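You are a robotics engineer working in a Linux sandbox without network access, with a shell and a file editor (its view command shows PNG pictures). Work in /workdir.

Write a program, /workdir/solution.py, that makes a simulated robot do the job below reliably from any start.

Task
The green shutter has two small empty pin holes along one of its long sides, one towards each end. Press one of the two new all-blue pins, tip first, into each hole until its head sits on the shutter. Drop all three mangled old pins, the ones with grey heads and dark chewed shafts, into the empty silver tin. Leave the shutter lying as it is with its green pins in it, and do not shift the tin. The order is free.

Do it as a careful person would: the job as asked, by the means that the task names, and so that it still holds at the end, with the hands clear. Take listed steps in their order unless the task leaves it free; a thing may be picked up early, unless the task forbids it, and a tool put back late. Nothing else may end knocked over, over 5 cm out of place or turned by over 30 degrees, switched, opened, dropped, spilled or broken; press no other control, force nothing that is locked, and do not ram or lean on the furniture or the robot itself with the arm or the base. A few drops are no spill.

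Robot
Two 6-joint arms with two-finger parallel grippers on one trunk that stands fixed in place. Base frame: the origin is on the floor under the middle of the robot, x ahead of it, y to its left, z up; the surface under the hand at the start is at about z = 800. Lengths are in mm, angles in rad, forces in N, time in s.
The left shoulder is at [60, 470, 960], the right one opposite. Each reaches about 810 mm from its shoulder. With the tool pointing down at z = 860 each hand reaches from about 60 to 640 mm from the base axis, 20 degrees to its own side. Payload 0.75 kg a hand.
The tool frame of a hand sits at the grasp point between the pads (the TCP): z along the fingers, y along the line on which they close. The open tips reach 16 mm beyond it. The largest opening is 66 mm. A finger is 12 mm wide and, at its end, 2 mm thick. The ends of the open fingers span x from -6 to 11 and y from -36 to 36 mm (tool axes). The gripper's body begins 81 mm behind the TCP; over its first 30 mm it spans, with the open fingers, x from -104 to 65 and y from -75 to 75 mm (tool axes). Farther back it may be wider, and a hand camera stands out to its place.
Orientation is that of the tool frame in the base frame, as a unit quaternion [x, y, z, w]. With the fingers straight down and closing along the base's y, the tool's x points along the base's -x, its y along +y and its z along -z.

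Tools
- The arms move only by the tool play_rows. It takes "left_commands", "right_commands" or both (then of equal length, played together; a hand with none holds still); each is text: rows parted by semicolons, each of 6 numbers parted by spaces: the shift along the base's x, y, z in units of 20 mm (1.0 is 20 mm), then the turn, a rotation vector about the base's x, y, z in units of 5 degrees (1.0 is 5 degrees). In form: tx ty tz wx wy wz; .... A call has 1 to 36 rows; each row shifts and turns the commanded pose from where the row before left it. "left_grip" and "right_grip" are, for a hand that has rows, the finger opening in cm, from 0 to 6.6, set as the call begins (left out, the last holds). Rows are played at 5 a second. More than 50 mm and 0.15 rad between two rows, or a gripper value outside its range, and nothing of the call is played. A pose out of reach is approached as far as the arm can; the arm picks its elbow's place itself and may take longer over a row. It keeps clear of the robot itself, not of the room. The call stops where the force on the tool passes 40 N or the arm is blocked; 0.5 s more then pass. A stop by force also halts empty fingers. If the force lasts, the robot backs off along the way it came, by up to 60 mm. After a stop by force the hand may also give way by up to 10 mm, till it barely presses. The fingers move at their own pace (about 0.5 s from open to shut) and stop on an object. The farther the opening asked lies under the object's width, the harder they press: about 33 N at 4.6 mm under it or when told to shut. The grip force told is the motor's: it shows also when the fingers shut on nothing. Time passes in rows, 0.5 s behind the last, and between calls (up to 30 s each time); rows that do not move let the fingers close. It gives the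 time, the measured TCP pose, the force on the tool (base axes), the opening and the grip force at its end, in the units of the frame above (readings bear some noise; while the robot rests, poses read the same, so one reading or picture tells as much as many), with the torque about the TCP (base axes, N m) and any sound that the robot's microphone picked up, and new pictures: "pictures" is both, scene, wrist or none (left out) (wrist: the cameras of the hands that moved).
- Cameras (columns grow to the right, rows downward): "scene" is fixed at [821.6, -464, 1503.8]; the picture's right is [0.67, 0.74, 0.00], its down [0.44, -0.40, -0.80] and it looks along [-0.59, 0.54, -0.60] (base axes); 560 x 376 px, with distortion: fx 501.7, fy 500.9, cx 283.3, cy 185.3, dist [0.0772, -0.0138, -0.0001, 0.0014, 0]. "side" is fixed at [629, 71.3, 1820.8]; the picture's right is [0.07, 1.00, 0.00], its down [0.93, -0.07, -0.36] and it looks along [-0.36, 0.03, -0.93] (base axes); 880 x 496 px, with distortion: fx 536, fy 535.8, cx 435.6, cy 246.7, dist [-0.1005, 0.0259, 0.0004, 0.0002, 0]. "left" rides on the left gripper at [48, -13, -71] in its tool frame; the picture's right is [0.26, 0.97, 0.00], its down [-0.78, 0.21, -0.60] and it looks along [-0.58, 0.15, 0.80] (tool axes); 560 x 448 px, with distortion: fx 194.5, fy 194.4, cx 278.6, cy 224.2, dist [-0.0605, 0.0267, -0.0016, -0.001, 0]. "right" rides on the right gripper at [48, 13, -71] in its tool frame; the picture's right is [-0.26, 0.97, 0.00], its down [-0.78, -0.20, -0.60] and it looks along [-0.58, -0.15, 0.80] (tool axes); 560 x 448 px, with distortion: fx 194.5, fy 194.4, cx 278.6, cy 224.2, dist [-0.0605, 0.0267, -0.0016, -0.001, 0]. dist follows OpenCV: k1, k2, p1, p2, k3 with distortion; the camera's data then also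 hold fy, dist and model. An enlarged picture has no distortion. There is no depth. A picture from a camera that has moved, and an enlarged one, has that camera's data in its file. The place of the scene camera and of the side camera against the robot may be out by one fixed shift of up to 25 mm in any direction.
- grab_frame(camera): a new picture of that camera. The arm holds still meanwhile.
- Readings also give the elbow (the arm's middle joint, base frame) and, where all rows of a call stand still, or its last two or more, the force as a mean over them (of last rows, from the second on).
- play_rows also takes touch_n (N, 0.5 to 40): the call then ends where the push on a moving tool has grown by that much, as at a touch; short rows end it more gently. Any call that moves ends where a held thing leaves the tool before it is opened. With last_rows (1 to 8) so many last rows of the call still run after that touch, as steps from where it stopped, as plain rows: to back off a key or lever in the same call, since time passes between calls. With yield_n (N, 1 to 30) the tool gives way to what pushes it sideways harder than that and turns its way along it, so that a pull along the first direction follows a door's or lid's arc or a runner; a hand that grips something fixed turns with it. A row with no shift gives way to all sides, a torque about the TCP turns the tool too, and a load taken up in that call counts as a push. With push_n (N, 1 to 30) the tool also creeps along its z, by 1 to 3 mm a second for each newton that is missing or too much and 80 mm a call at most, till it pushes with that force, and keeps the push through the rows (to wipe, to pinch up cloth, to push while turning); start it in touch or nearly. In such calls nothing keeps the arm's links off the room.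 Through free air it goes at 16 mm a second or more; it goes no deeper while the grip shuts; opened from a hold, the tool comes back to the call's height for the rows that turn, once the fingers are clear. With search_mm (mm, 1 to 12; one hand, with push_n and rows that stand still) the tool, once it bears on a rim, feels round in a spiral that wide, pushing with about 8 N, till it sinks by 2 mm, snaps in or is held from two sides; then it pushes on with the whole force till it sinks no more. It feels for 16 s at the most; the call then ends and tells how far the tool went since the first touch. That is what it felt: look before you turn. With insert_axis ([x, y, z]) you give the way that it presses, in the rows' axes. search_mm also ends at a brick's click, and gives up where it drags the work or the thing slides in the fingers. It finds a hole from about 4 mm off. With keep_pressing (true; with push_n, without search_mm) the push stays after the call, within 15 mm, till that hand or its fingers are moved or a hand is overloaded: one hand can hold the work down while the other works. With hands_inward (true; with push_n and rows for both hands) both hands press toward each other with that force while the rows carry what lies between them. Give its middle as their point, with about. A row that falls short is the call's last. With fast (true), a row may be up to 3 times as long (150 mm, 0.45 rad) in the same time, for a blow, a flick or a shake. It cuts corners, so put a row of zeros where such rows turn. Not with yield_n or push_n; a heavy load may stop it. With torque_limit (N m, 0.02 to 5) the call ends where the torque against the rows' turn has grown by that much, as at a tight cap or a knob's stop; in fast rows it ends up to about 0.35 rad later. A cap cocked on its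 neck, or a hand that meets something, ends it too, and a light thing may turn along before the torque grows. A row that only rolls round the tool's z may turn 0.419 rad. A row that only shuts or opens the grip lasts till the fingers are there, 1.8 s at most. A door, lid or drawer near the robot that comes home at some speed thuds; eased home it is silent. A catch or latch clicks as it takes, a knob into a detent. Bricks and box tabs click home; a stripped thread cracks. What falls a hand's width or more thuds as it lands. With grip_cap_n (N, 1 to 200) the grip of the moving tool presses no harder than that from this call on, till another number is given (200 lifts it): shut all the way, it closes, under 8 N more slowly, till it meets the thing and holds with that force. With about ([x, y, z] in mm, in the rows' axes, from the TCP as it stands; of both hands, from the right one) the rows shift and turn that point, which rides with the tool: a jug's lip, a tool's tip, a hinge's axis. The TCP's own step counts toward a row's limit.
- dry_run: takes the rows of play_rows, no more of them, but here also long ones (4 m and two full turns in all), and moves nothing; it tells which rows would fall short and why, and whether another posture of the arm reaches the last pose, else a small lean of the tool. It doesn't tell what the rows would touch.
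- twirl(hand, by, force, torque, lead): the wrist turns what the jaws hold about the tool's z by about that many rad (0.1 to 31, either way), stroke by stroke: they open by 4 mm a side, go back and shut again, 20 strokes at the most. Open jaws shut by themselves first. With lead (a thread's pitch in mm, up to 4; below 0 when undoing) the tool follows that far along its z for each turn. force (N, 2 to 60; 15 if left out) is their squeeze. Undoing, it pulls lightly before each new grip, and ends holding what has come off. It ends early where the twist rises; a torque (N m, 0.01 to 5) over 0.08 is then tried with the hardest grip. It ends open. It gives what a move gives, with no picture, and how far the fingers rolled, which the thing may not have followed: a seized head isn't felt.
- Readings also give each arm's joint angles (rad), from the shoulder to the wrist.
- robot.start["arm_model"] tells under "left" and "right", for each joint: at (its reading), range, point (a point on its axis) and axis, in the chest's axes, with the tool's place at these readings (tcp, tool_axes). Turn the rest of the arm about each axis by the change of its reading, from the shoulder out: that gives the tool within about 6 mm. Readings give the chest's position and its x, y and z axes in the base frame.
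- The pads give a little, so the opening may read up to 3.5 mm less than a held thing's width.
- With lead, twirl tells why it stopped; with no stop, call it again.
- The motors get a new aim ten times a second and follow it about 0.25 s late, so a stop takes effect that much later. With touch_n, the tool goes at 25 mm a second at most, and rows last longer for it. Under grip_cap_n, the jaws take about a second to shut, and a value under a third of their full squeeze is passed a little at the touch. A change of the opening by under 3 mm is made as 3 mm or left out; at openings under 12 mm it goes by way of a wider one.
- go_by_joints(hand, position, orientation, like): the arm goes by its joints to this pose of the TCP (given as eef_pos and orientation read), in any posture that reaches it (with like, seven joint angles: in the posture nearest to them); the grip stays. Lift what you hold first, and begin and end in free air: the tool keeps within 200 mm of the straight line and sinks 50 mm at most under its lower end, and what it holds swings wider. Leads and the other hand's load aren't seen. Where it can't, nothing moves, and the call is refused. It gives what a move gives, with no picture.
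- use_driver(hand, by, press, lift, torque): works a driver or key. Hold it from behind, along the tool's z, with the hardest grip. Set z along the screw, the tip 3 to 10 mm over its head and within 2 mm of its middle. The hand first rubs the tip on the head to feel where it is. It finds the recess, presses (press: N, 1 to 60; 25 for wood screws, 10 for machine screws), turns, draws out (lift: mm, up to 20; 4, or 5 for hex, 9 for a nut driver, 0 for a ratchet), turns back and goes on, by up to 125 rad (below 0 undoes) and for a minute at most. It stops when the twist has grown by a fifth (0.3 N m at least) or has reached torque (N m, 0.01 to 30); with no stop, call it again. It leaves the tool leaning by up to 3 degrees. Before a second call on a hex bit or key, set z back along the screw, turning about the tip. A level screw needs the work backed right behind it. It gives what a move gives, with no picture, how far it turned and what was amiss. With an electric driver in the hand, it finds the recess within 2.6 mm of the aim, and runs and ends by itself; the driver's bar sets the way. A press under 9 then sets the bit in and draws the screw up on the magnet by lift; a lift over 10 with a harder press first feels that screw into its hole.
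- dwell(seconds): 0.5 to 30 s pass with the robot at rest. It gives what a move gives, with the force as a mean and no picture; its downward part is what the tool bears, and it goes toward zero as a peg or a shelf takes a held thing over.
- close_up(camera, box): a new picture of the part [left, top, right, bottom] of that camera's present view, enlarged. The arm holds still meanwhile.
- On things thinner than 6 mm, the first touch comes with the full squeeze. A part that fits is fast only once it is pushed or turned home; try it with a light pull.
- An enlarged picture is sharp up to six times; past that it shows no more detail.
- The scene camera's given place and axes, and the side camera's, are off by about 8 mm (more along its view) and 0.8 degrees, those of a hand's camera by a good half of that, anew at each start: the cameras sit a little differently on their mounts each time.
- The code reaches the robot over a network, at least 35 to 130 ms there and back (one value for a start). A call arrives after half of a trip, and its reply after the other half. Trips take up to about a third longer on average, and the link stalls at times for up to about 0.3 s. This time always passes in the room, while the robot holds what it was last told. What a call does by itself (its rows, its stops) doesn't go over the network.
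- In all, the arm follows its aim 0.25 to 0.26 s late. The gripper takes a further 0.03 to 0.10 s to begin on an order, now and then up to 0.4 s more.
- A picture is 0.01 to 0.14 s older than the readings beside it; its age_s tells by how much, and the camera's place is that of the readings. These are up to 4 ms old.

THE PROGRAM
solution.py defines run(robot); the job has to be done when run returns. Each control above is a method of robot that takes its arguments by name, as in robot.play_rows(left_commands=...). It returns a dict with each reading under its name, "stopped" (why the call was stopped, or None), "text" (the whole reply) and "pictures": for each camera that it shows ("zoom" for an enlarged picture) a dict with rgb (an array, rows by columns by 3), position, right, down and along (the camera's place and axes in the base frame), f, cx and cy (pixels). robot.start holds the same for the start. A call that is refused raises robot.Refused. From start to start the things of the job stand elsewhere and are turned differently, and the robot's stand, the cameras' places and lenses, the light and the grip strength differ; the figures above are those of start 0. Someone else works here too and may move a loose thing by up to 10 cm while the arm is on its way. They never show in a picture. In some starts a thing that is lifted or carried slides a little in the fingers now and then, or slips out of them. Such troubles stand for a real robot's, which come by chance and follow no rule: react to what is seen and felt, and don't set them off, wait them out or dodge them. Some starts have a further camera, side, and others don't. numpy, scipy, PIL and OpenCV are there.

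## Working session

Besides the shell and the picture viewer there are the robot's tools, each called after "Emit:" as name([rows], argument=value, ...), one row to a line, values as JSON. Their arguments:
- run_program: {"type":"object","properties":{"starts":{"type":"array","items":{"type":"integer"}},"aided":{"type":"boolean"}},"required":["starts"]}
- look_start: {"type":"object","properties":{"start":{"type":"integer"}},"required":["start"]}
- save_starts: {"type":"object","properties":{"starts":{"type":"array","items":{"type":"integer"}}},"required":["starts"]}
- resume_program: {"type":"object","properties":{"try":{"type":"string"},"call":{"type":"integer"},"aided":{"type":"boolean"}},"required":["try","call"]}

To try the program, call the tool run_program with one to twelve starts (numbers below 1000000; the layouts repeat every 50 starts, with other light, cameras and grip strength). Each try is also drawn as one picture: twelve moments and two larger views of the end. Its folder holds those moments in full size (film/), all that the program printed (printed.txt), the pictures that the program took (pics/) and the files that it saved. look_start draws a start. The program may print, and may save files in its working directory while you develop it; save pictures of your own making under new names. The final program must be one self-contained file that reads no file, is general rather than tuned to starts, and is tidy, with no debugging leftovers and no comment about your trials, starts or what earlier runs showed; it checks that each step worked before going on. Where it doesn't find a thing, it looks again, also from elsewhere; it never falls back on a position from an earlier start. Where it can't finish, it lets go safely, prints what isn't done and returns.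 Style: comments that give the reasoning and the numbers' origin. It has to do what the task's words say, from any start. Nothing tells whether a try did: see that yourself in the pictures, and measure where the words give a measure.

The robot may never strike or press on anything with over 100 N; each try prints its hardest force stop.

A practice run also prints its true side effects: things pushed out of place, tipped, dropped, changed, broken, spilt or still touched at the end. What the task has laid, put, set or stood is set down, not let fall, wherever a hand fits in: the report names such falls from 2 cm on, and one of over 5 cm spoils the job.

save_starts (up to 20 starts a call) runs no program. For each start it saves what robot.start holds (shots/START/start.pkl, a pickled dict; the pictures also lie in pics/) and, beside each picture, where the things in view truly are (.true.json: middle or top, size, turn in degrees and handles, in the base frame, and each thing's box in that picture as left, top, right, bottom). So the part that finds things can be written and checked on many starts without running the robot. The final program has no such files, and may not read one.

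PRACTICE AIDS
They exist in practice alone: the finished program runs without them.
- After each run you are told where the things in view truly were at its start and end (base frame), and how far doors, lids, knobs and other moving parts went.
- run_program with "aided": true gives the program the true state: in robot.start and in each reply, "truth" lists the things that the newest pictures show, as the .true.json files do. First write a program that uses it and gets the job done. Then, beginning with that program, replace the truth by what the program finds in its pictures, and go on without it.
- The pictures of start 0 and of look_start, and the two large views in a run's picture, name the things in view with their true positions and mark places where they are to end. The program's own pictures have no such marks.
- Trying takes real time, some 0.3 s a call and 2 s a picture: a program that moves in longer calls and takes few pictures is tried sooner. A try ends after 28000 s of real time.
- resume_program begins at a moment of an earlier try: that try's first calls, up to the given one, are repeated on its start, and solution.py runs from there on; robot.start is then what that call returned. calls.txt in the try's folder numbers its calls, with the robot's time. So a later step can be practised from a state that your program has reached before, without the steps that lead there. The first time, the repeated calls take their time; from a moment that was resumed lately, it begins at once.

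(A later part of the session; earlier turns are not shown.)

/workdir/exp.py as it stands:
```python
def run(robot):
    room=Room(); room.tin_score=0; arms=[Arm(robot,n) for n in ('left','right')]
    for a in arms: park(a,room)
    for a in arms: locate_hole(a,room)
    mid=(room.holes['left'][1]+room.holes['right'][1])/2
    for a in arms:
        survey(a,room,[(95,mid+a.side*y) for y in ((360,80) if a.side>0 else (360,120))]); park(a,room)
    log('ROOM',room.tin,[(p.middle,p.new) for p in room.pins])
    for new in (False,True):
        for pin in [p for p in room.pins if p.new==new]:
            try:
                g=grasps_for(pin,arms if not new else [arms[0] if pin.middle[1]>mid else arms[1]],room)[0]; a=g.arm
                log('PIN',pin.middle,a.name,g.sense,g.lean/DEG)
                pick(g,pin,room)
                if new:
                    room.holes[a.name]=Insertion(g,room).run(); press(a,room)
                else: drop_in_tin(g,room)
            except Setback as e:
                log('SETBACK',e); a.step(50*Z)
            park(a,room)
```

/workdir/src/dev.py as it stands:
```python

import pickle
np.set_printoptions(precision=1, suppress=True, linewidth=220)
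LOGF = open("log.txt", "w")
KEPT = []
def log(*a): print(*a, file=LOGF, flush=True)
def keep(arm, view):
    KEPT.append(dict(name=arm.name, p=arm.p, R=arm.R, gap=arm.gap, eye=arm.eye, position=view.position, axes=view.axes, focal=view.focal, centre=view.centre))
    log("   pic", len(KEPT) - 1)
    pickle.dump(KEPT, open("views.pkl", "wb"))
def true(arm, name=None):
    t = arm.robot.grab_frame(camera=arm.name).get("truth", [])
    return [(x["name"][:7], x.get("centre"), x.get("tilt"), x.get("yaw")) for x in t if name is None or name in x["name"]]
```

Emit:
run_program(starts=[0], aided=true)

```text
start 0: the program ran to its end; ended at 502 s after 360 calls; force stops 0; side effects: new pin is still touched; picture: runs/019_start0/film.png
truly, at the start (base frame, mm): green shutter middle [600.0, 50.0, 876.0], turned 0.0 degrees; mangled pin middle [311.0, -56.0, 806.0], turned 0.0 degrees; scrap tin middle [306.0, 81.0, 837.0], turned -126.0 degrees; mangled pin middle [309.0, 284.0, 806.0], turned 0.0 degrees; mangled pin middle [310.0, -156.0, 806.0], turned 1.0 degrees; new shutter pin middle [310.0, -344.0, 807.0], turned 1.0 degrees; new shutter pin middle [310.0, 444.0, 807.0], turned -179.0 degrees
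truly, at the end (base frame, mm): green shutter middle [600.0, 50.0, 876.0], turned 0.0 degrees; mangled pin middle [308.0, 89.0, 818.0], turned -177.0 degrees; scrap tin middle [306.0, 81.0, 837.0], turned -126.0 degrees; mangled pin middle [314.0, 79.0, 810.0], turned -110.0 degrees; mangled pin middle [290.0, 87.0, 816.0], turned 138.0 degrees; new shutter pin middle [254.0, 580.0, 1054.0], turned -74.0 degrees; new shutter pin middle [433.0, -495.0, 855.0], turned -76.0 degrees; pine batten middle [600.0, 550.0, 832.0], turned -90.0 degrees; pine batten middle [601.0, -450.0, 832.0], turned -90.0 degrees; top oak drawer middle [502.0, -471.0, 702.0], slid to 0.0 (shut 0.0, open 396.0)
truly, parts that move: top oak drawer slides from 0 (shut) to 396 (open) mm: 0 at the start, 0 to 0 on the way, 0 at the end; second oak drawer slides from 0 (shut) to 396 (open) mm: 0 at the start, 0 to 0 on the way, 0 at the end; left cupboard door turns from 0 (shut) to 100 (open) degrees: 0 at the start, 0 to 0 on the way, 0 at the end; right cupboard door turns from 0 (shut) to 100 (open) degrees: 0 at the start, 0 to 0 on the way, 0 at the end
```

```bash
cd /workdir && ls && cat mk.sh && wc -l src/*.py exp.py && cat runs/019_start0/log.txt | cut -c1-220 | head -300
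```

```text
__pycache__
an1.py
an2.py
an3.py
an4.py
exp.py
kin.py
lib0.py
lib1.py
mk.sh
model0.py
off.py
pics
runs
sheet.py
shots
solution.py
src
start0
t1.py
t2.py
t3.py
truth.py
view
cat src/p1.py src/p2.py src/p3.py src/p4.py src/p5.py src/dev.py ${1:-exp.py} > solution.py; python3 -m py_compile solution.py
   13 src/dev.py
  163 src/p1.py
  297 src/p2.py
  177 src/p3.py
  127 src/p4.py
  340 src/p5.py
   20 exp.py
 1137 total
l t5.2 n23 is [ 256.6  578.1 1063.7] lag [ 3.4  1.9 -3.7] [ 1.3 -0.2 -0.1] F [-4.9 -4.9 -4.9] gap 65.9  
r t11.0 n26 is [ 256.7 -578.9 1065.3] lag [ 3.3 -1.1 -5.3] [-1.1 -0.3 -0.1] F [-5.   3.7 -3.5] gap 65.9  
l t14.0 n12 is [ 436.3  540.2 1061.9] lag [ 3.7 -0.2 -2.9] [ 1.  -0.1 -0.1] F [-15.3  -2.   -9.4] gap 65.9  
   pic 0
   pic 1
   hole [432.7 594.5 889. ] 0.36 0.006
l t16.7 n9 is [463.3 505.6 934.2] lag [ 2.2 -2.4 -6.4] [ 0.8  0.3 -0.1] F [4.7 1.1 6.5] gap 65.9  
   pic 2
   hole [436.6 594.6 889. ] 0.37 0.004
   pic 3
   hole [436.5 594.8 889. ] 0.36 0.004
   pic 4
   eye [ 45.1 -12.2 -73. ] [0.] 65.9
l t18.6 n4 is [463.  505.  932.1] lag [ 2.5 -1.8 -4.3] [ 1.1  0.1 -0.1] F [2.9 0.4 5.8] gap 36.0  
   pic 5
   eye [ 43.7 -12.2 -73.5] [3.] 36.0
l t20.2 n4 is [462.9 504.9 931.1] lag [ 2.6 -1.7 -3.3] [ 1.1  0.2 -0.1] F [4.5 0.8 5.5] gap 65.9  
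   skew [ 0.4 -1.   0. ]
HOLE left [441.1 599.4 886. ]
r t23.2 n12 is [ 438.  -540.8 1062.5] lag [ 2.   0.8 -3.5] [-1.  -0.2  0. ] F [-14.3   3.2  -8.3] gap 65.9  
   pic 6
   pic 7
   hole [ 433.5 -491.3  889. ] 0.42 0.012
r t26.5 n12 is [ 465.3 -399.6  935.1] lag [ 1.2  0.4 -6.4] [-1.   0.2  0. ] F [2.5 0.  5.6] gap 65.9  
   pic 8
   hole [ 433.3 -495.9  889. ] 0.25 0.012
   pic 9
   hole [ 433.3 -496.1  889. ] 0.25 0.011
   pic 10
   eye [ 46.    9.7 -65.3] [4.1] 65.9
r t28.3 n4 is [ 464.8 -398.8  934.2] lag [ 1.7 -0.4 -5.5] [-0.9  0.1  0. ] F [1.  0.  4.9] gap 36.0  
   pic 11
   eye [ 46.1   9.4 -64.4] [7.4] 36.0
r t30.8 n4 is [ 464.7 -398.3  934.4] lag [ 1.8 -0.9 -5.7] [-1.1  0.1  0.1] F [-2.2 -0.1 -1.2] gap 65.9  
   skew [ 0.5 -0.2 -0. ]
HOLE right [ 433.5 -495.2  891. ]
l t34.0 n13 is [ 331.3  426.4 1053.2] lag [-0.8 -2.1  1.4] [ 0.6 -0.9  0. ] F [ 3.7  0.  -5.5] gap 65.9  
   pic 12
   pic 13
   pin [307.4 289.  808. ] 90 score 0.53 blue 0.66
   tin [290.4 156.  874. ] 0.14
   pin [316.4 448.  808. ] 85 score 0.47 blue 1.17
   tin [361.4 612.  874. ] 0.20
l t38.6 n17 is [ 328.8  147.8 1056. ] lag [-0.2 -3.5 -1.4] [ 0.3  0.1 -0.1] F [-11.4  13.2 -10.2] gap 65.9  
   pic 14
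   pic 15
   pin [309.6 -48.2 808. ] 85 score 0.49 blue 0.72
   pin [ 304.6 -139.2  808. ] -85 score 0.29 blue 0.65
   tin [310.6  86.8 874. ] 0.76
   pin [326.6 288.8 808. ] 85 score 0.44 blue 0.65
   tin [309.6  87.8 874. ] 0.31
l t44.9 n25 is [ 256.7  577.1 1063.1] lag [ 3.3  2.9 -3.1] [ 1.4 -0.2 -0.1] F [-7.5 -6.5 -6.7] gap 65.9  
r t48.1 n13 is [ 328.5 -320.7 1052.3] lag [-0.1 -0.1  5. ] [ 0.2 -1.4 -0.1] F [ 1.6 -1.3 -7.6] gap 65.9  
   pic 16
   pic 17
   pin [ 310.3 -339.7  808. ] -90 score 0.45 blue 1.16
   tin [ 349.3 -341.7  874. ] 0.11
   pin [307.3 -48.7 808. ] 90 score 0.51 blue 0.75
   pin [ 308.3 -151.7  808. ] 90 score 0.49 blue 0.74
   tin [ 207.3 -220.7  874. ] 0.13
r t52.3 n15 is [ 329.7  -83.5 1057.4] lag [ 0.4  2.7 -0.1] [-0.3 -0.2 -0.2] F [-11.6 -16.8  -9.9] gap 65.9  
   pic 18
   pic 19
   pin [ 308.9 -154.2  808. ] 90 score 0.49 blue 0.77
   pin [ 311.9 -343.2  808. ] -90 score 0.48 blue 1.20
   tin [ 255.9 -288.2  874. ] 0.20
   pin [308.9 -52.2 808. ] 90 score 0.42 blue 0.72
   tin [304.9  85.8 874. ] 0.59
r t59.1 n28 is [ 255.9 -578.  1063. ] lag [ 4.1 -2.  -3. ] [-1.3 -0.3 -0.1] F [-7.2  6.6 -5.1] gap 65.9  
ROOM [310.6  86.8 874. ] [(array([307.4, 289. , 807. ]), np.False_), (array([316.4, 448. , 807. ]), np.True_), (array([ 310.3, -339.7,  807. ]), np.True_), (array([ 308.9, -154.2,  807. ]), np.False_), (array([308.9, -52
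PIN [307.4 289.  807. ] left 1 20.0
l t65.4 n24 is [317.4 230.3 920.3] lag [ 2.2 -4.2 -2.6] [ 0.2 -1.5 -0.7] F [-9.  12.4 -2.4] gap 65.9  
   pic 20
   pin [312.4 284.  808. ] 90 score 0.42 blue 0.67
   fitted [313.4 283.5 811.2] 87.92258760437916
l t67.1 n5 is [321.8 230.5 880.9] lag [ 1.9  1.1 -7.7] [ 0.5 -1.3 -0.6] F [ 2.5 -3.4  6.3] gap 65.9  
   pic 21
   pin [313.4 283.5 808. ] 90 score 0.45 blue 0.66
   fitted [314.8 283.8 812.8] 88.54725490367515
l t69.0 n6 is [311.8 280.4 853.1] lag [ 2.8 -1.5  2.6] [-0.7 -2.1 -0.5] F [  9.7 -11.   -3.3] gap 32.1  
l t70.6 n5 is [314.1 278.1 844.1] lag [ 0.5  0.8 -6.4] [ 0.6 -1.1 -0.2] F [ 2.  -3.   5.2] gap 32.1  
l t71.8 n3 is [313.2 279.  842.5] lag [ 1.4 -0.1 -6.8] [ 0.6 -1.  -0.4] F [ 2.9 -3.7  6.2] gap 32.1  
l t73.0 n3 is [313.1 279.1 840.3] lag [ 1.5 -0.2 -6.6] [ 0.5 -1.2 -0.2] F [ 0.6 -0.4  5.5] gap 32.1  
l t74.1 n3 is [313.2 279.2 837.9] lag [ 1.4 -0.3 -6.2] [ 0.6 -1.1 -0.2] F [ 1.6 -3.5  5.6] gap 32.1  
l t75.3 n3 is [313.2 279.4 836.3] lag [ 1.4 -0.5 -6.6] [ 0.6 -1.1 -0.4] F [ 1.6 -3.3  6. ] gap 32.1  
l t76.5 n3 is [312.9 279.4 835. ] lag [ 1.7 -0.5 -7.3] [ 0.6 -1.1 -0.4] F [ 3.  -2.6  6.6] gap 32.1  
l t77.7 n3 is [313.  279.4 832.6] lag [ 1.6 -0.5 -6.9] [ 0.6 -1.2 -0.4] F [ 1.3 -2.8  6.2] gap 32.1  
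l t78.8 n3 is [313.2 279.1 830.4] lag [ 1.4 -0.2 -6.7] [ 0.6 -1.2 -0.4] F [ 1.2 -1.3  6.5] gap 32.1  
l t80.0 n3 is [313.4 279.2 827.4] lag [ 1.2 -0.3 -5.7] [ 0.6 -1.1 -0.2] F [ 1.8 -2.4  5.4] gap 32.1  
l t81.2 n3 is [313.7 279.8 825.4] lag [ 0.9 -0.9 -5.7] [ 0.6 -1.1 -0.2] F [ 0.7 -0.6  4.3] gap 32.1  
l t82.4 n3 is [314.  279.6 823.7] lag [ 0.6 -0.7 -6. ] [ 0.6 -1.1 -0.2] F [ 1.9 -2.4  5.9] gap 32.1  
l t83.6 n3 is [313.9 279.5 822.4] lag [ 0.7 -0.6 -6.7] [ 0.6 -1.  -0.4] F [ 3.2 -2.1  5.8] gap 32.1  
l t84.7 n3 is [313.8 279.4 821.2] lag [ 0.8 -0.5 -7.5] [ 0.6 -1.  -0.4] F [ 3.1 -1.7  5.9] gap 32.1  
l t85.9 n3 is [313.9 279.3 818.6] lag [ 0.7 -0.4 -6.9] [ 0.6 -1.  -0.4] F [ 3.1 -4.1  6.1] gap 32.1  
l t87.1 n3 is [313.9 279.3 816.8] lag [ 0.7 -0.4 -7.1] [ 0.6 -1.  -0.4] F [ 2.1 -4.4  9.4] gap 32.1  
l t88.2 n3 is [314.  279.3 816.8] lag [ 0.6 -0.4 -9.1] [ 0.6 -1.  -0.4] F [ 1.8 -2.1 13.6] gap 32.1  
l t89.4 n3 is [314.2 279.3 816.7] lag [  0.4  -0.4 -11. ] [ 0.6 -1.  -0.2] F [ 0.6 -3.1 18.6] gap 32.3  
   grasp error [-2.  -0.4  6.7] [('mangled', [311.0, -56.0, 806.0], 86, 0.0), ('mangled', [309.0, 284.0, 806.0], 86, 0.0), ('mangled', [310.0, -156.0, 806.0], 86, 1.0), ('new shu', [310.0, 444.0, 807.0], 86, -179.0), ('n
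l t90.5 n2 is [314.1 279.3 816.7] lag [ 0.5 -0.4 -9. ] [ 0.6 -1.  -0.2] F [ 0.6 -1.6 14.1] gap 32.3  
l t92.1 n4 is [313.3 279.  816.8] lag [ 1.3 -0.1 -9.1] [ 0.6 -1.1 -0.1] F [-2.9  0.6 13.6] gap 5.7  
l t94.2 n8 is [310.7 283.5 856.6] lag [ 3.9 -4.6  6.1] [-1.1 -2.4 -0.3] F [ -1.6   2.7 -10.1] gap 5.7  
   drop 53.54101966249684 [-3.1  4.8  5. ] [ 2.7 -4.2 -8.7]
l t98.4 n17 is [294.4 133.9 984.7] lag [ 2.1 -3.2  8.6] [-1.  -1.6  0.4] F [ 4.3 -4.  -2.9] gap 5.7  
   pic 22
   tin [308.6  81.8 874. ] 0.75 [307.5  83.8 877.2]
l t100.5 n7 is [305.4  92.  949.7] lag [ 1.1 -6.6  1.1] [-0.1 -1.   0.3] F [-6.5 11.9 -1.3] gap 5.7  
l t101.6 n3 is [305.9  84.  942.7] lag [-0.4 -1.9 -4.4] [ 0.6 -0.6  0.5] F [ 2.1 -2.3  7.1] gap 5.7  
l t102.6 n2 is [304.7  87.3 938.3] lag [-0.7 -0.5 -5.5] [ 0.8 -0.3  0.6] F [ 2.3 -1.4  4.7] gap 5.7  
l t105.0 n9 is [302.9  90.4 882.7] lag [ 0.7 -2.3 -6. ] [ 0.3 -0.6  0.7] F [ 2.8 -3.2  7.6] gap 5.7  
   over tin [('green s', [600.0, 50.0, 876.0], 0, 0.0), ('mangled', [311.0, -56.0, 806.0], 86, 0.0), ('scrap t', [306.0, 81.0, 837.0], 0, -126.0), ('mangled', [303.0, 88.0, 874.0], 37, 10.0), ('mangled', [310.0, -156.0, 
l t106.6 n4 is [303.2  90.8 882.2] lag [ 0.4 -2.7 -5.5] [ 0.4 -0.6  0.3] F [ 1.7 -1.9  5.9] gap 25.8  
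l t108.8 n8 is [301.4  93.  924. ] lag [ 2.2 -4.9 12.7] [-1.4 -1.7  0.4] F [-1.7  1.3 -9.9] gap 25.8  
l t110.6 n6 is [294.3 126.  992.2] lag [-0.8  1.7  4.4] [-0.5 -1.1  0.6] F [  7.6 -13.3   0.3] gap 25.8  
   pic 23
l t116.3 n25 is [ 257.9  579.3 1061.3] lag [ 2.1  0.7 -1.3] [1.2 0.  0.1] F [-7.9 -5.8 -9.4] gap 25.8  
PIN [ 308.9 -154.2  807. ] right 1 20.0
r t122.5 n24 is [ 292.6 -225.9  921.9] lag [ 3.4  5.2 -2.7] [1.4 0.2 0. ] F [-8.1 -7.2 -0.5] gap 65.9  
   pic 24
   pin [ 312.9 -154.2  808. ] 90 score 0.46 blue 0.73
   fitted [ 312.6 -154.9  815.6] 90.36685595687896
r t124.3 n5 is [ 301.1 -212.6  886.9] lag [-1.1  2.5 -7.7] [0.8 0.8 0.3] F [ 1.7 -0.5  7.5] gap 65.9  
   pic 25
   pin [ 313.6 -155.9  808. ] 90 score 0.44 blue 0.67
   fitted [ 312.9 -155.1  815.2] 90.09599584827079
r t126.2 n6 is [ 308.6 -165.1  859.4] lag [ 4.3  5.1 -1.3] [1.  0.5 0.1] F [-7.1 -9.9  2.5] gap 32.1  
r t127.8 n5 is [ 312.4 -161.5  845. ] lag [ 0.5  1.5 -4.9] [0.8 0.8 0.3] F [-2.3 -3.6  3.7] gap 32.1  
r t129.0 n3 is [ 312.  -161.8  843.9] lag [ 0.9  1.8 -5.8] [0.9 0.7 0.3] F [-1.  -0.2  4.8] gap 32.1  
r t130.2 n3 is [ 311.7 -162.2  842. ] lag [ 1.2  2.2 -5.9] [1.  0.5 0.2] F [-1.9 -1.7  4.6] gap 32.1  
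r t131.4 n3 is [ 312.4 -161.6  841.1] lag [ 0.5  1.6 -7. ] [0.9 0.7 0.3] F [1.6 1.2 6.6] gap 32.1  
r t132.5 n3 is [ 312.4 -161.8  838.3] lag [ 0.5  1.8 -6.2] [0.9 0.7 0.4] F [2.7 1.5 6.2] gap 32.1  
r t133.7 n3 is [ 312.4 -161.4  837.1] lag [ 0.5  1.4 -7. ] [0.9 0.7 0.3] F [1.9 1.3 6.4] gap 32.1  
r t134.9 n3 is [ 311.8 -162.1  835.4] lag [ 1.1  2.1 -7.3] [0.9 0.7 0.3] F [3.1 1.3 6.9] gap 32.1  
r t136.1 n3 is [ 312.  -161.7  833.1] lag [ 0.9  1.7 -7. ] [0.9 0.7 0.3] F [2.8 1.4 6. ] gap 32.1  
r t137.2 n3 is [ 312.  -161.8  830.6] lag [ 0.9  1.8 -6.5] [0.9 0.7 0.1] F [2.6 1.6 6.7] gap 32.1  
r t138.4 n3 is [ 311.8 -161.6  828.9] lag [ 1.1  1.6 -6.8] [0.9 0.7 0.3] F [1.9 0.6 5.5] gap 32.1  
r t139.6 n3 is [ 312.  -161.7  825.7] lag [ 0.9  1.7 -5.6] [1.  0.6 0.2] F [ 0.9 -1.1  5.5] gap 32.1  
r t140.8 n3 is [ 311.6 -160.6  824.4] lag [ 1.3  0.6 -6.3] [0.9 0.7 0.3] F [2.5 0.9 5.9] gap 32.1  
r t141.9 n3 is [ 310.8 -161.2  822.8] lag [ 2.1  1.2 -6.7] [0.9 0.7 0.1] F [1.5 1.7 6.1] gap 32.1  
r t143.1 n3 is [ 310.7 -160.9  819.5] lag [ 2.2  0.9 -5.4] [1.  0.7 0. ] F [ 0.3 -0.3  6.3] gap 32.1  
r t144.3 n3 is [ 311.4 -160.6  818.3] lag [ 1.5  0.6 -6.2] [0.9 0.7 0.1] F [1.2 3.2 6.8] gap 32.1  
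r t145.5 n3 is [ 311.3 -160.9  817.8] lag [ 1.6  0.9 -7.7] [0.8 0.8 0.1] F [3.  2.7 9.5] gap 32.1  
r t146.7 n3 is [ 311.6 -160.9  817.8] lag [ 1.3  0.9 -9.7] [0.5 0.7 0.1] F [ 2.2 -0.5 14. ] gap 32.3  
   grasp error [-3.7 -1.3  7.5] [('mangled', [311.0, -56.0, 806.0], 86, 0.0), ('mangled', [314.0, 79.0, 810.0], 86, -110.0), ('mangled', [310.0, -156.0, 806.0], 86, 1.0), ('new shu', [310.0, -344.0, 807.0], 86, 1.0), ('n
r t147.7 n2 is [ 311.3 -161.2  817.5] lag [ 1.6  1.2 -7.4] [0.5 0.7 0.2] F [-0.5 -0.3  6.9] gap 32.3  
r t149.3 n4 is [ 310.6 -161.5  817.6] lag [ 2.3  1.5 -7.5] [0.4 0.7 0.2] F [0.7 1.7 6.3] gap 5.7  
r t151.4 n8 is [ 306.3 -166.9  857.7] lag [6.6 6.9 7.4] [ 1.9 -0.5  0.2] F [-0.3 -0.5 -9.1] gap 5.7  
   drop 58.92764277795001 [-3.  -6.7  3.8] [ 2.6  5.9 -7.7]
r t159.3 n36 is [292.   12.9 988.2] lag [1.5 4.2 0.6] [ 0.2 -1.1 -0.5] F [ -5.7 -13.3  -3.5] gap 5.7  
r t160.7 n4 is [292.3  15.  990.2] lag [0.9 5.2 0.8] [ 0.3 -1.2 -0.4] F [ -6.4 -13.3  -1.4] gap 5.7  
   pic 26
   tin [303.5  81.8 874. ] 0.64 [301.8  75.6 883.9]
r t162.8 n7 is [298.   68.1 946. ] lag [1.6 6.  2.5] [ 0.4 -1.2 -0.6] F [ -6.  -15.6  -0.2] gap 5.7  
r t165.2 n9 is [299.6  72.6 893.6] lag [ 0.8  2.3 -3.5] [-0.3 -0.9 -0.5] F [1.5 3.4 5.8] gap 5.7  
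r t166.2 n2 is [300.1  68.6 887.2] lag [-0.6  2.5 -3. ] [-0.2 -1.  -1. ] F [2.9 2.9 5.7] gap 5.7  
   over tin [('green s', [600.0, 50.0, 876.0], 0, 0.0), ('mangled', [311.0, -56.0, 806.0], 86, 0.0), ('scrap t', [306.0, 81.0, 837.0], 0, -126.0), ('mangled', [314.0, 79.0, 810.0], 86, -110.0), ('mangled', [300.0, 70.0, 
r t168.5 n4 is [299.9  68.4 886.9] lag [-0.4  2.7 -2.7] [-0.1 -0.9 -0.9] F [1.3 3.  0.1] gap 25.8  
r t170.7 n8 is [297.4  66.4 919.9] lag [ 2.1  4.7 24.3] [ 2.4 -2.  -0.7] F [-0.2 -1.3 -9. ] gap 25.8  
r t172.7 n7 is [287.   13.8 985.1] lag [ 0.4 -1.8 12.5] [ 1.3 -1.5 -0.8] F [ 7.1 16.5 -1.2] gap 25.8  
   pic 27
r t179.7 n32 is [ 259.3 -579.4 1065.3] lag [ 0.7 -0.6 -5.3] [-1.3  0.2 -0.1] F [-6.9  5.2 -8.3] gap 25.8  
PIN [308.9 -52.2 807. ] right 1 20.0
r t186.2 n27 is [ 294.3 -123.9  921.5] lag [ 1.7  5.2 -2.3] [1.1 0.6 0. ] F [ -7.4 -11.   -0.3] gap 25.8  
   pic 28
   pin [312.9 -54.2 808. ] 90 score 0.46 blue 0.68
   fitted [312.5 -53.8 815.5] 89.78749596998078
r t187.9 n5 is [ 300.3 -111.2  885.8] lag [-0.9  2.3 -6.7] [0.7 0.8 0.2] F [1.6 1.3 5.5] gap 25.8  
   pic 29
   pin [314.5 -49.8 808. ] 90 score 0.39 blue 0.59
   fitted [313.7 -54.6 816. ] 90.0433945486838
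r t189.9 n6 is [312.7 -64.6 861.1] lag [ 1.   5.  -2.2] [1.1 0.7 0.4] F [ -7.9 -13.3  -0.2] gap 31.6  
r t191.5 n5 is [314.4 -61.9 847.9] lag [-0.7  2.3 -7. ] [0.8 0.9 0.4] F [2.7 2.5 5.5] gap 31.6  
r t192.4 n2 is [311.1 -60.5 844. ] lag [ 2.   3.3 -3.1] [1.2 0.9 0.2] F [ -8.8 -10.9   0.9] gap 31.6  
r t193.5 n2 is [312.6 -61.1 845. ] lag [ 3.1  4.8 -0.2] [1.4 0.5 0. ] F [ -8.  -10.1  -0.8] gap 31.6  
r t194.7 n3 is [312.7 -60.8 845.2] lag [ 3.   4.5 -2.4] [1.4 0.5 0. ] F [-5.2 -5.9  2.9] gap 31.6  
r t195.8 n3 is [312.8 -60.2 844. ] lag [ 2.9  3.9 -3.2] [1.4 0.5 0. ] F [-4.6 -5.5  4.7] gap 31.6  
r t197.0 n3 is [313.3 -60.1 842.3] lag [ 2.4  3.8 -3.5] [ 1.3  0.4 -0.1] F [-3.8 -5.5  3.6] gap 31.6  
r t198.2 n3 is [314.1 -59.5 841.6] lag [ 1.6  3.2 -4.8] [ 1.1  0.7 -0. ] F [-1.2 -2.4  5. ] gap 31.6  
r t199.3 n3 is [314.4 -59.  839.5] lag [ 1.3  2.7 -4.7] [1.2 0.7 0.1] F [-1.1 -1.9  4.8] gap 31.6  
r t200.5 n3 is [314.4 -58.4 837.4] lag [ 1.3  2.1 -4.6] [ 1.1  0.7 -0. ] F [-1.  -1.8  5.7] gap 31.6  
r t201.7 n3 is [314.3 -58.5 836. ] lag [ 1.4  2.2 -5.2] [ 1.1  0.7 -0. ] F [-1.6 -1.1  5. ] gap 31.6  
r t202.9 n3 is [314.7 -58.2 833.5] lag [ 1.   1.9 -4.7] [ 1.1  0.7 -0. ] F [ 0.6 -0.2  5.3] gap 31.6  
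r t204.0 n3 is [315.  -57.8 833. ] lag [ 0.7  1.5 -6.2] [ 1.   0.7 -0. ] F [1.  1.2 5.4] gap 31.6  
r t205.2 n3 is [314.9 -58.2 831.5] lag [ 0.8  1.9 -6.7] [ 1.   0.7 -0. ] F [1.  2.1 5.7] gap 31.6  
r t206.4 n3 is [314.8 -58.  829. ] lag [ 0.9  1.7 -6.2] [ 1.   0.7 -0. ] F [0.6 1.5 5.6] gap 31.6  
r t207.6 n3 is [315.1 -58.  826.5] lag [ 0.6  1.7 -5.7] [0.9 0.8 0.2] F [0.5 0.2 5.9] gap 31.6  
r t208.7 n3 is [314.8 -57.9 825.3] lag [ 0.9  1.6 -6.5] [0.9 0.8 0.2] F [2.7 2.6 5.7] gap 31.6  
r t210.1 n3 is [314.7 -58.  823. ] lag [ 1.   1.7 -6.2] [1.  0.8 0.2] F [2.  2.3 5.1] gap 31.6  
r t211.2 n3 is [314.5 -58.3 819.7] lag [ 1.2  2.  -4.9] [1.1 0.7 0.1] F [-0.5 -0.6  5.2] gap 31.6  
r t212.4 n3 is [314.3 -58.4 818.4] lag [ 1.4  2.1 -5.6] [ 1.   0.7 -0. ] F [2.9 4.5 5.1] gap 31.6  
r t213.6 n3 is [314.4 -58.4 817.9] lag [ 1.3  2.1 -7.1] [1.  0.9 0. ] F [-0.5 -2.3  7.6] gap 31.6  
r t214.8 n3 is [314.7 -58.3 817.9] lag [ 1.   2.  -9.1] [ 0.8  0.9 -0.1] F [-1.9 -2.5  9.7] gap 31.9  
   grasp error [-1.9  1.   8.9] [('mangled', [311.0, -56.0, 806.0], 86, 0.0), ('mangled', [314.0, 79.0, 810.0], 86, -110.0), ('mangled', [303.0, 83.0, 817.0], 96, 152.0), ('new shu', [310.0, -344.0, 807.0], 86, 1.0), ('n
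r t215.8 n2 is [314.8 -58.3 817.9] lag [ 0.9  2.  -7.1] [ 0.8  0.7 -0.1] F [-7.3 -7.9  7.2] gap 32.1  
r t217.4 n4 is [313.2 -57.8 817.9] lag [ 2.5  1.5 -7.1] [ 0.9  0.6 -0. ] F [-4.9 -5.3  7.2] gap 5.7  
r t219.6 n8 is [310.8 -63.4 852. ] lag [ 4.9  7.1 13.8] [ 2.8 -0.5  0.2] F [-0.9 -1.1 -9. ] gap 5.7  
   drop 63.92764277795001 [-3.  -6.8 -1.2] [ 2.6  5.9 -7.7]
r t227.4 n36 is [287.2   6.5 978.4] lag [ 0.9  4.3 17. ] [ 2.1 -2.1 -0.2] F [ 3.   2.9 -5.8] gap 5.6  
r t228.8 n4 is [287.5   8.4 981.5] lag [ 0.1  3.5 16.1] [ 1.9 -2.2 -0.3] F [ 0.5 -0.6 -7.5] gap 5.6  
   pic 30
   tin [303.8  82.6 874. ] 0.63 [301.5  75.6 883.8]
r t231.1 n8 is [297.2  65.3 957.2] lag [1.5 7.  1.5] [ 0.6 -1.2 -0.7] F [ -5.9 -15.5  -1.2] gap 5.6  
r t232.3 n3 is [298.8  73.7 945.1] lag [ 1.2  2.1 -5.9] [-0.2 -0.7 -0.8] F [1.7 2.5 6.4] gap 5.6  
r t233.3 n2 is [298.1  70.  937.5] lag [ 1.7  0.9 -5.8] [-0.2 -0.8 -0.5] F [2.  1.7 4.3] gap 5.6  
r t235.5 n8 is [298.4  68.1 882.1] lag [ 1.8  1.6 -5.2] [ 0.  -0.8 -0.6] F [-0.1  3.2  5.2] gap 5.6  
   over tin [('green s', [600.0, 50.0, 876.0], 0, 0.0), ('mangled', [301.0, 73.0, 873.0], 28, 170.0), ('scrap t', [306.0, 81.0, 837.0], 0, -126.0), ('mangled', [314.0, 79.0, 810.0], 86, -110.0), ('mangled', [303.0, 83.0,
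r t238.0 n4 is [298.6  68.  882. ] lag [ 1.6  1.7 -5.1] [-0.  -0.8 -0.5] F [-1.6 -1.9  0.1] gap 25.6  
r t240.2 n8 is [297.7  64.6 913.4] lag [ 2.5  5.1 23.5] [ 2.4 -1.7 -0.7] F [ 0.5 -1.2 -9.5] gap 25.6  
r t242.2 n7 is [286.8  13.7 983. ] lag [ 0.6 -1.8 14.6] [ 1.4 -1.5 -0.6] F [ 6.1 16.7 -1.8] gap 25.6  
   pic 31
r t249.2 n32 is [ 258.3 -579.1 1065.1] lag [ 1.7 -0.9 -5.1] [-1.3  0.2  0.1] F [-5.6  5.3 -8.5] gap 25.6  
PIN [316.4 448.  807. ] left 1 35.0
l t255.0 n26 is [316.9 362.1 901.7] lag [ 3.9 -4.2 -4. ] [ 0.1 -1.6 -0.9] F [-9.6  7.8  1. ] gap 25.8  
   pic 32
   pin [313.4 445.  808. ] 85 score 0.54 blue 1.19
   fitted [313.  441.4 814.8] 87.25213592249318
l t256.8 n5 is [320.3 374.6 869.9] lag [ 1.7  0.5 -8.5] [ 0.6 -1.1 -0.6] F [ 1.7 -3.3  6. ] gap 25.8  
   pic 33
   pin [316.  446.4 808. ] 85 score 0.51 blue 1.07
   fitted [313.6 441.6 814.7] 87.27696963107523
l t258.8 n6 is [311.  435.4 858.3] lag [ 2.2 -1.3 -2.1] [-0.  -2.2 -0.7] F [11.1 -8.9 -4.7] gap 31.6  
l t260.3 n5 is [312.6 435.6 845.7] lag [ 0.6 -1.5 -7.5] [ 0.6 -0.8 -0.6] F [ 2.7 -1.4  6.9] gap 31.6  
l t261.5 n3 is [312.2 435.8 843.6] lag [ 1.  -1.7 -7.4] [ 0.5 -1.1 -0.7] F [-0.7  1.1  5. ] gap 31.6  
l t262.7 n3 is [312.6 435.3 841.9] lag [ 0.6 -1.2 -7.7] [ 0.6 -0.8 -0.6] F [ 3.7 -2.2  5.6] gap 31.6  
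l t263.9 n3 is [312.5 435.6 840. ] lag [ 0.7 -1.5 -7.8] [ 0.7 -0.9 -0.7] F [ 2.4 -1.   6. ] gap 31.6  
l t265.1 n3 is [312.2 435.2 837.4] lag [ 1.  -1.1 -7.2] [ 0.5 -1.1 -0.7] F [ 0.5 -0.1  5.3] gap 31.6  
l t266.3 n3 is [312.7 435.  835.9] lag [ 0.5 -0.9 -7.7] [ 0.8 -0.8 -0.7] F [ 3.8 -2.   6.2] gap 31.6  
l t267.4 n3 is [312.6 434.9 834. ] lag [ 0.6 -0.8 -7.8] [ 0.6 -1.  -0.8] F [ 1.9 -1.6  6.5] gap 31.6  
l t268.6 n3 is [312.5 434.8 832. ] lag [ 0.7 -0.7 -7.8] [ 0.6 -1.  -0.8] F [ 4.2 -1.8  6.1] gap 31.6  
l t269.8 n3 is [312.2 434.9 830.6] lag [ 1.  -0.8 -8.4] [ 0.7 -0.9 -0.7] F [ 3.6 -2.8  6.4] gap 31.6  
l t271.0 n3 is [312.1 435.1 828.5] lag [ 1.1 -1.  -8.3] [ 0.6 -1.  -0.7] F [ 1.3 -1.4  5.7] gap 31.6  
l t272.2 n3 is [312.6 435.1 826. ] lag [ 0.6 -1.  -7.8] [ 0.6 -0.9 -0.5] F [ 1.2 -1.5  6.5] gap 31.6  
l t273.3 n3 is [312.6 435.1 823.6] lag [ 0.6 -1.  -7.4] [ 0.7 -1.  -0.3] F [ 0.8 -1.6  5.2] gap 31.6  
l t274.5 n3 is [312.4 435.2 821.8] lag [ 0.8 -1.1 -7.6] [ 0.7 -0.9 -0.7] F [ 1.6 -0.9  6.7] gap 31.6  
l t275.7 n3 is [312.4 435.2 820.8] lag [ 0.8 -1.1 -8.6] [ 0.7 -0.9 -0.7] F [ 2.4 -1.3  6.1] gap 31.6  
l t276.9 n3 is [312.6 435.1 817.9] lag [ 0.6 -1.  -7.7] [ 0.7 -0.9 -0.7] F [ 2.9 -1.2  6.1] gap 31.6  
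l t278.0 n3 is [312.5 435.4 816.9] lag [ 0.7 -1.3 -8.7] [ 0.5 -1.  -0.5] F [ 1.6 -3.6 11.9] gap 31.8  
l t279.2 n3 is [312.6 435.3 816.8] lag [  0.6  -1.2 -10.6] [ 0.4 -0.9 -0.3] F [-0.7 -2.5 17.2] gap 32.1  
l t280.4 n3 is [312.8 435.4 816.7] lag [  0.4  -1.3 -12.5] [ 0.3 -0.8 -0.2] F [-4.2 -3.1 24.3] gap 32.3  
   grasp error [-3.2 -0.5  6.9] [('mangled', [308.0, 89.0, 818.0], 83, -177.0), ('mangled', [314.0, 79.0, 810.0], 86, -110.0), ('mangled', [290.0, 87.0, 816.0], 95, 138.0), ('new shu', [310.0, 444.0, 807.0], 86, -179.0),
l t281.4 n2 is [312.8 435.4 816.7] lag [  0.4  -1.3 -10.5] [ 0.3 -0.8 -0.2] F [-2.2 -2.4 18.9] gap 32.2  
l t283.0 n4 is [308.1 436.  816.2] lag [  5.1  -1.9 -10. ] [-0.1 -1.6 -1. ] F [-6.  -5.8 21.9] gap 6.7  
l t285.2 n8 is [306.3 438.5 860.5] lag [ 6.9 -4.4  0.7] [-0.2 -2.3 -0.5] F [-2.4  2.4 -9.7] gap 6.6  
l t291.8 n30 is [422.9 631.5 968.5] lag [ 1.3 -1.1  3.7] [ 2.  -1.4  1. ] F [10.1  8.6 -1.2] gap 6.6  
   pic 34
   hole [435.1 588.8 889. ] 0.28 0.005
   skew [ 1.4 -0.5 -1.2]
   pic 35
   tip width 6.60 blue end -0.7 apex 2.8 1.5 noise 2.7 strength 19.5
   tip [28.6  4.6 69.4]
SETBACK pin askew
l t293.4 n4 is [ 422.4  631.4 1013.4] lag [ 1.8 -1.   8.8] [ 2.5 -1.7  0.7] F [-0.9 -1.6 -9.8] gap 6.6  
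l t297.8 n19 is [ 261.3  581.7 1064. ] lag [-1.3 -1.7 -4. ] [ 1.5 -0.1  0.2] F [9.6 6.7 5. ] gap 6.6  
PIN [ 310.3 -339.7  807. ] right 1 35.0
r t303.4 n25 is [ 320.9 -251.2  903.4] lag [ 2.3  4.8 -5.2] [-0.1 -1.3  0.8] F [ -9.8 -11.9  -0.1] gap 25.6  
   pic 36
   pin [ 307.3 -340.7  808. ] -90 score 0.52 blue 1.21
   fitted [ 306.7 -338.7  811.6] -89.96117562178777
r t305.2 n5 is [ 318.3 -268.8  866.9] lag [ 1.3 -0.1 -8.2] [-0.5 -1.3  0.3] F [1.1 3.9 5.1] gap 25.6  
   pic 37
   pin [ 304.7 -340.7  808. ] -95 score 0.43 blue 1.26
   fitted [ 306.2 -339.2  811.9] -90.10447895514551
r t307.3 n7 is [ 304.8 -332.6  854. ] lag [ 1.4  1.  -0.6] [ 0.8 -2.2  0.7] F [ 8.9 10.7 -5.3] gap 31.6  
r t308.9 n5 is [ 306.6 -331.1  843.7] lag [-0.4 -0.5 -8.3] [-0.5 -1.2  0.4] F [1.7 2.4 5.3] gap 31.6  
r t310.1 n3 is [ 306.6 -331.   841.4] lag [-0.4 -0.6 -8. ] [-0.5 -1.2  0.4] F [1.2 2.4 6.3] gap 31.6  
r t311.3 n3 is [ 305.9 -331.9  840.4] lag [ 0.3  0.3 -9. ] [-0.4 -1.3  0.4] F [0.9 1.9 5.9] gap 31.6  
r t312.4 n3 is [ 306.  -331.8  839.1] lag [ 0.2  0.2 -9.7] [-0.5 -1.2  0.4] F [1.4 1.9 5.2] gap 31.6  
r t313.7 n3 is [ 306.  -331.6  835.4] lag [ 0.2  0.  -8. ] [-0.5 -1.1  0.4] F [1.8 1.9 6.4] gap 31.6  
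r t314.9 n3 is [ 306.  -331.8  833.4] lag [ 0.2  0.2 -8. ] [-0.4 -1.1  0.3] F [1.7 2.4 5.6] gap 31.6  
r t316.0 n3 is [ 306.1 -331.7  831.6] lag [ 0.1  0.1 -8.2] [-0.4 -1.1  0.5] F [1.1 2.3 5.9] gap 31.6  
r t317.2 n3 is [ 305.2 -332.5  830.1] lag [ 1.   0.9 -8.7] [-0.4 -1.1  0.5] F [1.4 1.4 5.6] gap 31.6  
r t318.4 n3 is [ 305.3 -332.3  827.5] lag [ 0.9  0.7 -8.1] [-0.5 -1.1  0.4] F [1.6 2.6 4.9] gap 31.6  
r t319.6 n3 is [ 304.9 -332.8  825.1] lag [ 1.3  1.2 -7.7] [-0.3 -1.3  0.6] F [-0.7  0.4  5.7] gap 31.6  
r t320.8 n3 is [ 305.  -332.4  823.3] lag [ 1.2  0.8 -7.9] [-0.4 -1.2  0.4] F [0.2 0.7 5.9] gap 31.6  
r t321.9 n3 is [ 304.6 -333.   820.9] lag [ 1.6  1.4 -7.5] [-0.2 -1.4  0.4] F [-3.  -2.9  4.6] gap 31.6  
r t323.1 n3 is [ 305.  -332.7  819.5] lag [ 1.2  1.1 -8.1] [-0.2 -1.3  0.5] F [-1.1 -1.3  4.9] gap 31.6  
r t324.3 n3 is [ 305.5 -332.2  817.6] lag [ 0.7  0.6 -8.2] [-0.4 -1.1  0.3] F [1.  1.  5.8] gap 31.6  
r t325.5 n3 is [ 305.2 -332.2  815.6] lag [ 1.   0.6 -8.2] [-0.2 -1.2  0.5] F [-0.1 -0.6  5.6] gap 31.6  
r t326.6 n3 is [ 305.5 -332.1  814.1] lag [ 0.7  0.5 -8.7] [-0.4 -1.1  0.3] F [2.1 4.6 6.6] gap 31.6  
r t327.8 n3 is [ 305.7 -332.1  814. ] lag [  0.5   0.5 -10.6] [-0.4 -0.9  0.5] F [-2.2  1.8 12.4] gap 31.4  
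r t329.0 n3 is [ 305.8 -332.1  813.9] lag [  0.4   0.5 -12.5] [-0.3 -0.9  0.6] F [-2.8  0.8 14.4] gap 31.2  
   grasp error [-3.9  0.4  6.4] [('mangled', [308.0, 89.0, 818.0], 83, -177.0), ('mangled', [314.0, 79.0, 810.0], 86, -110.0), ('mangled', [290.0, 87.0, 816.0], 95, 138.0), ('new shu', [255.0, 581.0, 1053.0], 53, -74.0),
r t330.1 n2 is [ 305.8 -332.1  813.9] lag [  0.4   0.5 -10.5] [-0.3 -0.7  0.6] F [-1.9  0.8 14.6] gap 31.2  
r t331.6 n4 is [ 307.5 -332.4  813.7] lag [ -1.3   0.8 -10.3] [-0.3 -0.4  0.1] F [ 0.2 -0.7  9. ] gap 6.6  
r t333.8 n8 is [ 301.7 -336.6  856.3] lag [4.5 5.  2.1] [ 1.3 -2.3  0.7] F [-1.2 -2.  -9.5] gap 6.6  
r t340.4 n30 is [ 416.7 -525.8  976.3] lag [-0.1 -0.5  1. ] [-1.5 -1.8 -1.3] F [11.4 -8.  -1.8] gap 6.6  
   pic 38
   hole [ 432.2 -497.7  889. ] 0.29 0.016
   skew [-0.4 -0.3  1.1]
   pic 39
   tip width 9.10 blue end 1.9 apex 2.4 -0.7 noise 4.8 strength 41.7
   tip [35.1  3.1 31.1]
r t342.1 n4 is [ 431.2 -512.2  962.7] lag [ 0.3  1.8 -7.2] [-0.2 -0.6 -0.9] F [-0.8  0.6  4.7] gap 6.6  
r t343.0 n2 is [ 431.9 -509.2  953.3] lag [ 0.1  1.  -6. ] [-0.3 -0.3 -0.7] F [-0.9  1.6  3.1] gap 6.6  
r t344.6 n5 is [ 431.1 -507.9  943.9] lag [ 0.9 -0.3 -8.6] [-0.4 -0.3 -1.2] F [ 1.3 -1.3  6.2] gap 6.6  
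   pic 40
   tip width 9.10 blue end -2.3 apex 2.2 -0.6 noise 4.6 strength 74.3
   tip [35.7  3.8 25.5]
r t345.9 n3 is [ 430.6 -508.2  941.9] lag [ 1.3  0.  -8.6] [-0.5 -0.3 -1.1] F [-0.5  0.1  4.4] gap 6.6  
r t347.1 n3 is [ 430.8 -508.5  939.6] lag [ 1.   0.4 -8.3] [-0.4 -0.4 -1. ] F [-3.1  1.5  4.9] gap 6.6  
r t348.2 n3 is [ 430.1 -508.4  936.7] lag [ 1.6  0.3 -7.3] [-0.4 -0.4 -1. ] F [-9.1  4.2  6.2] gap 6.6  
```

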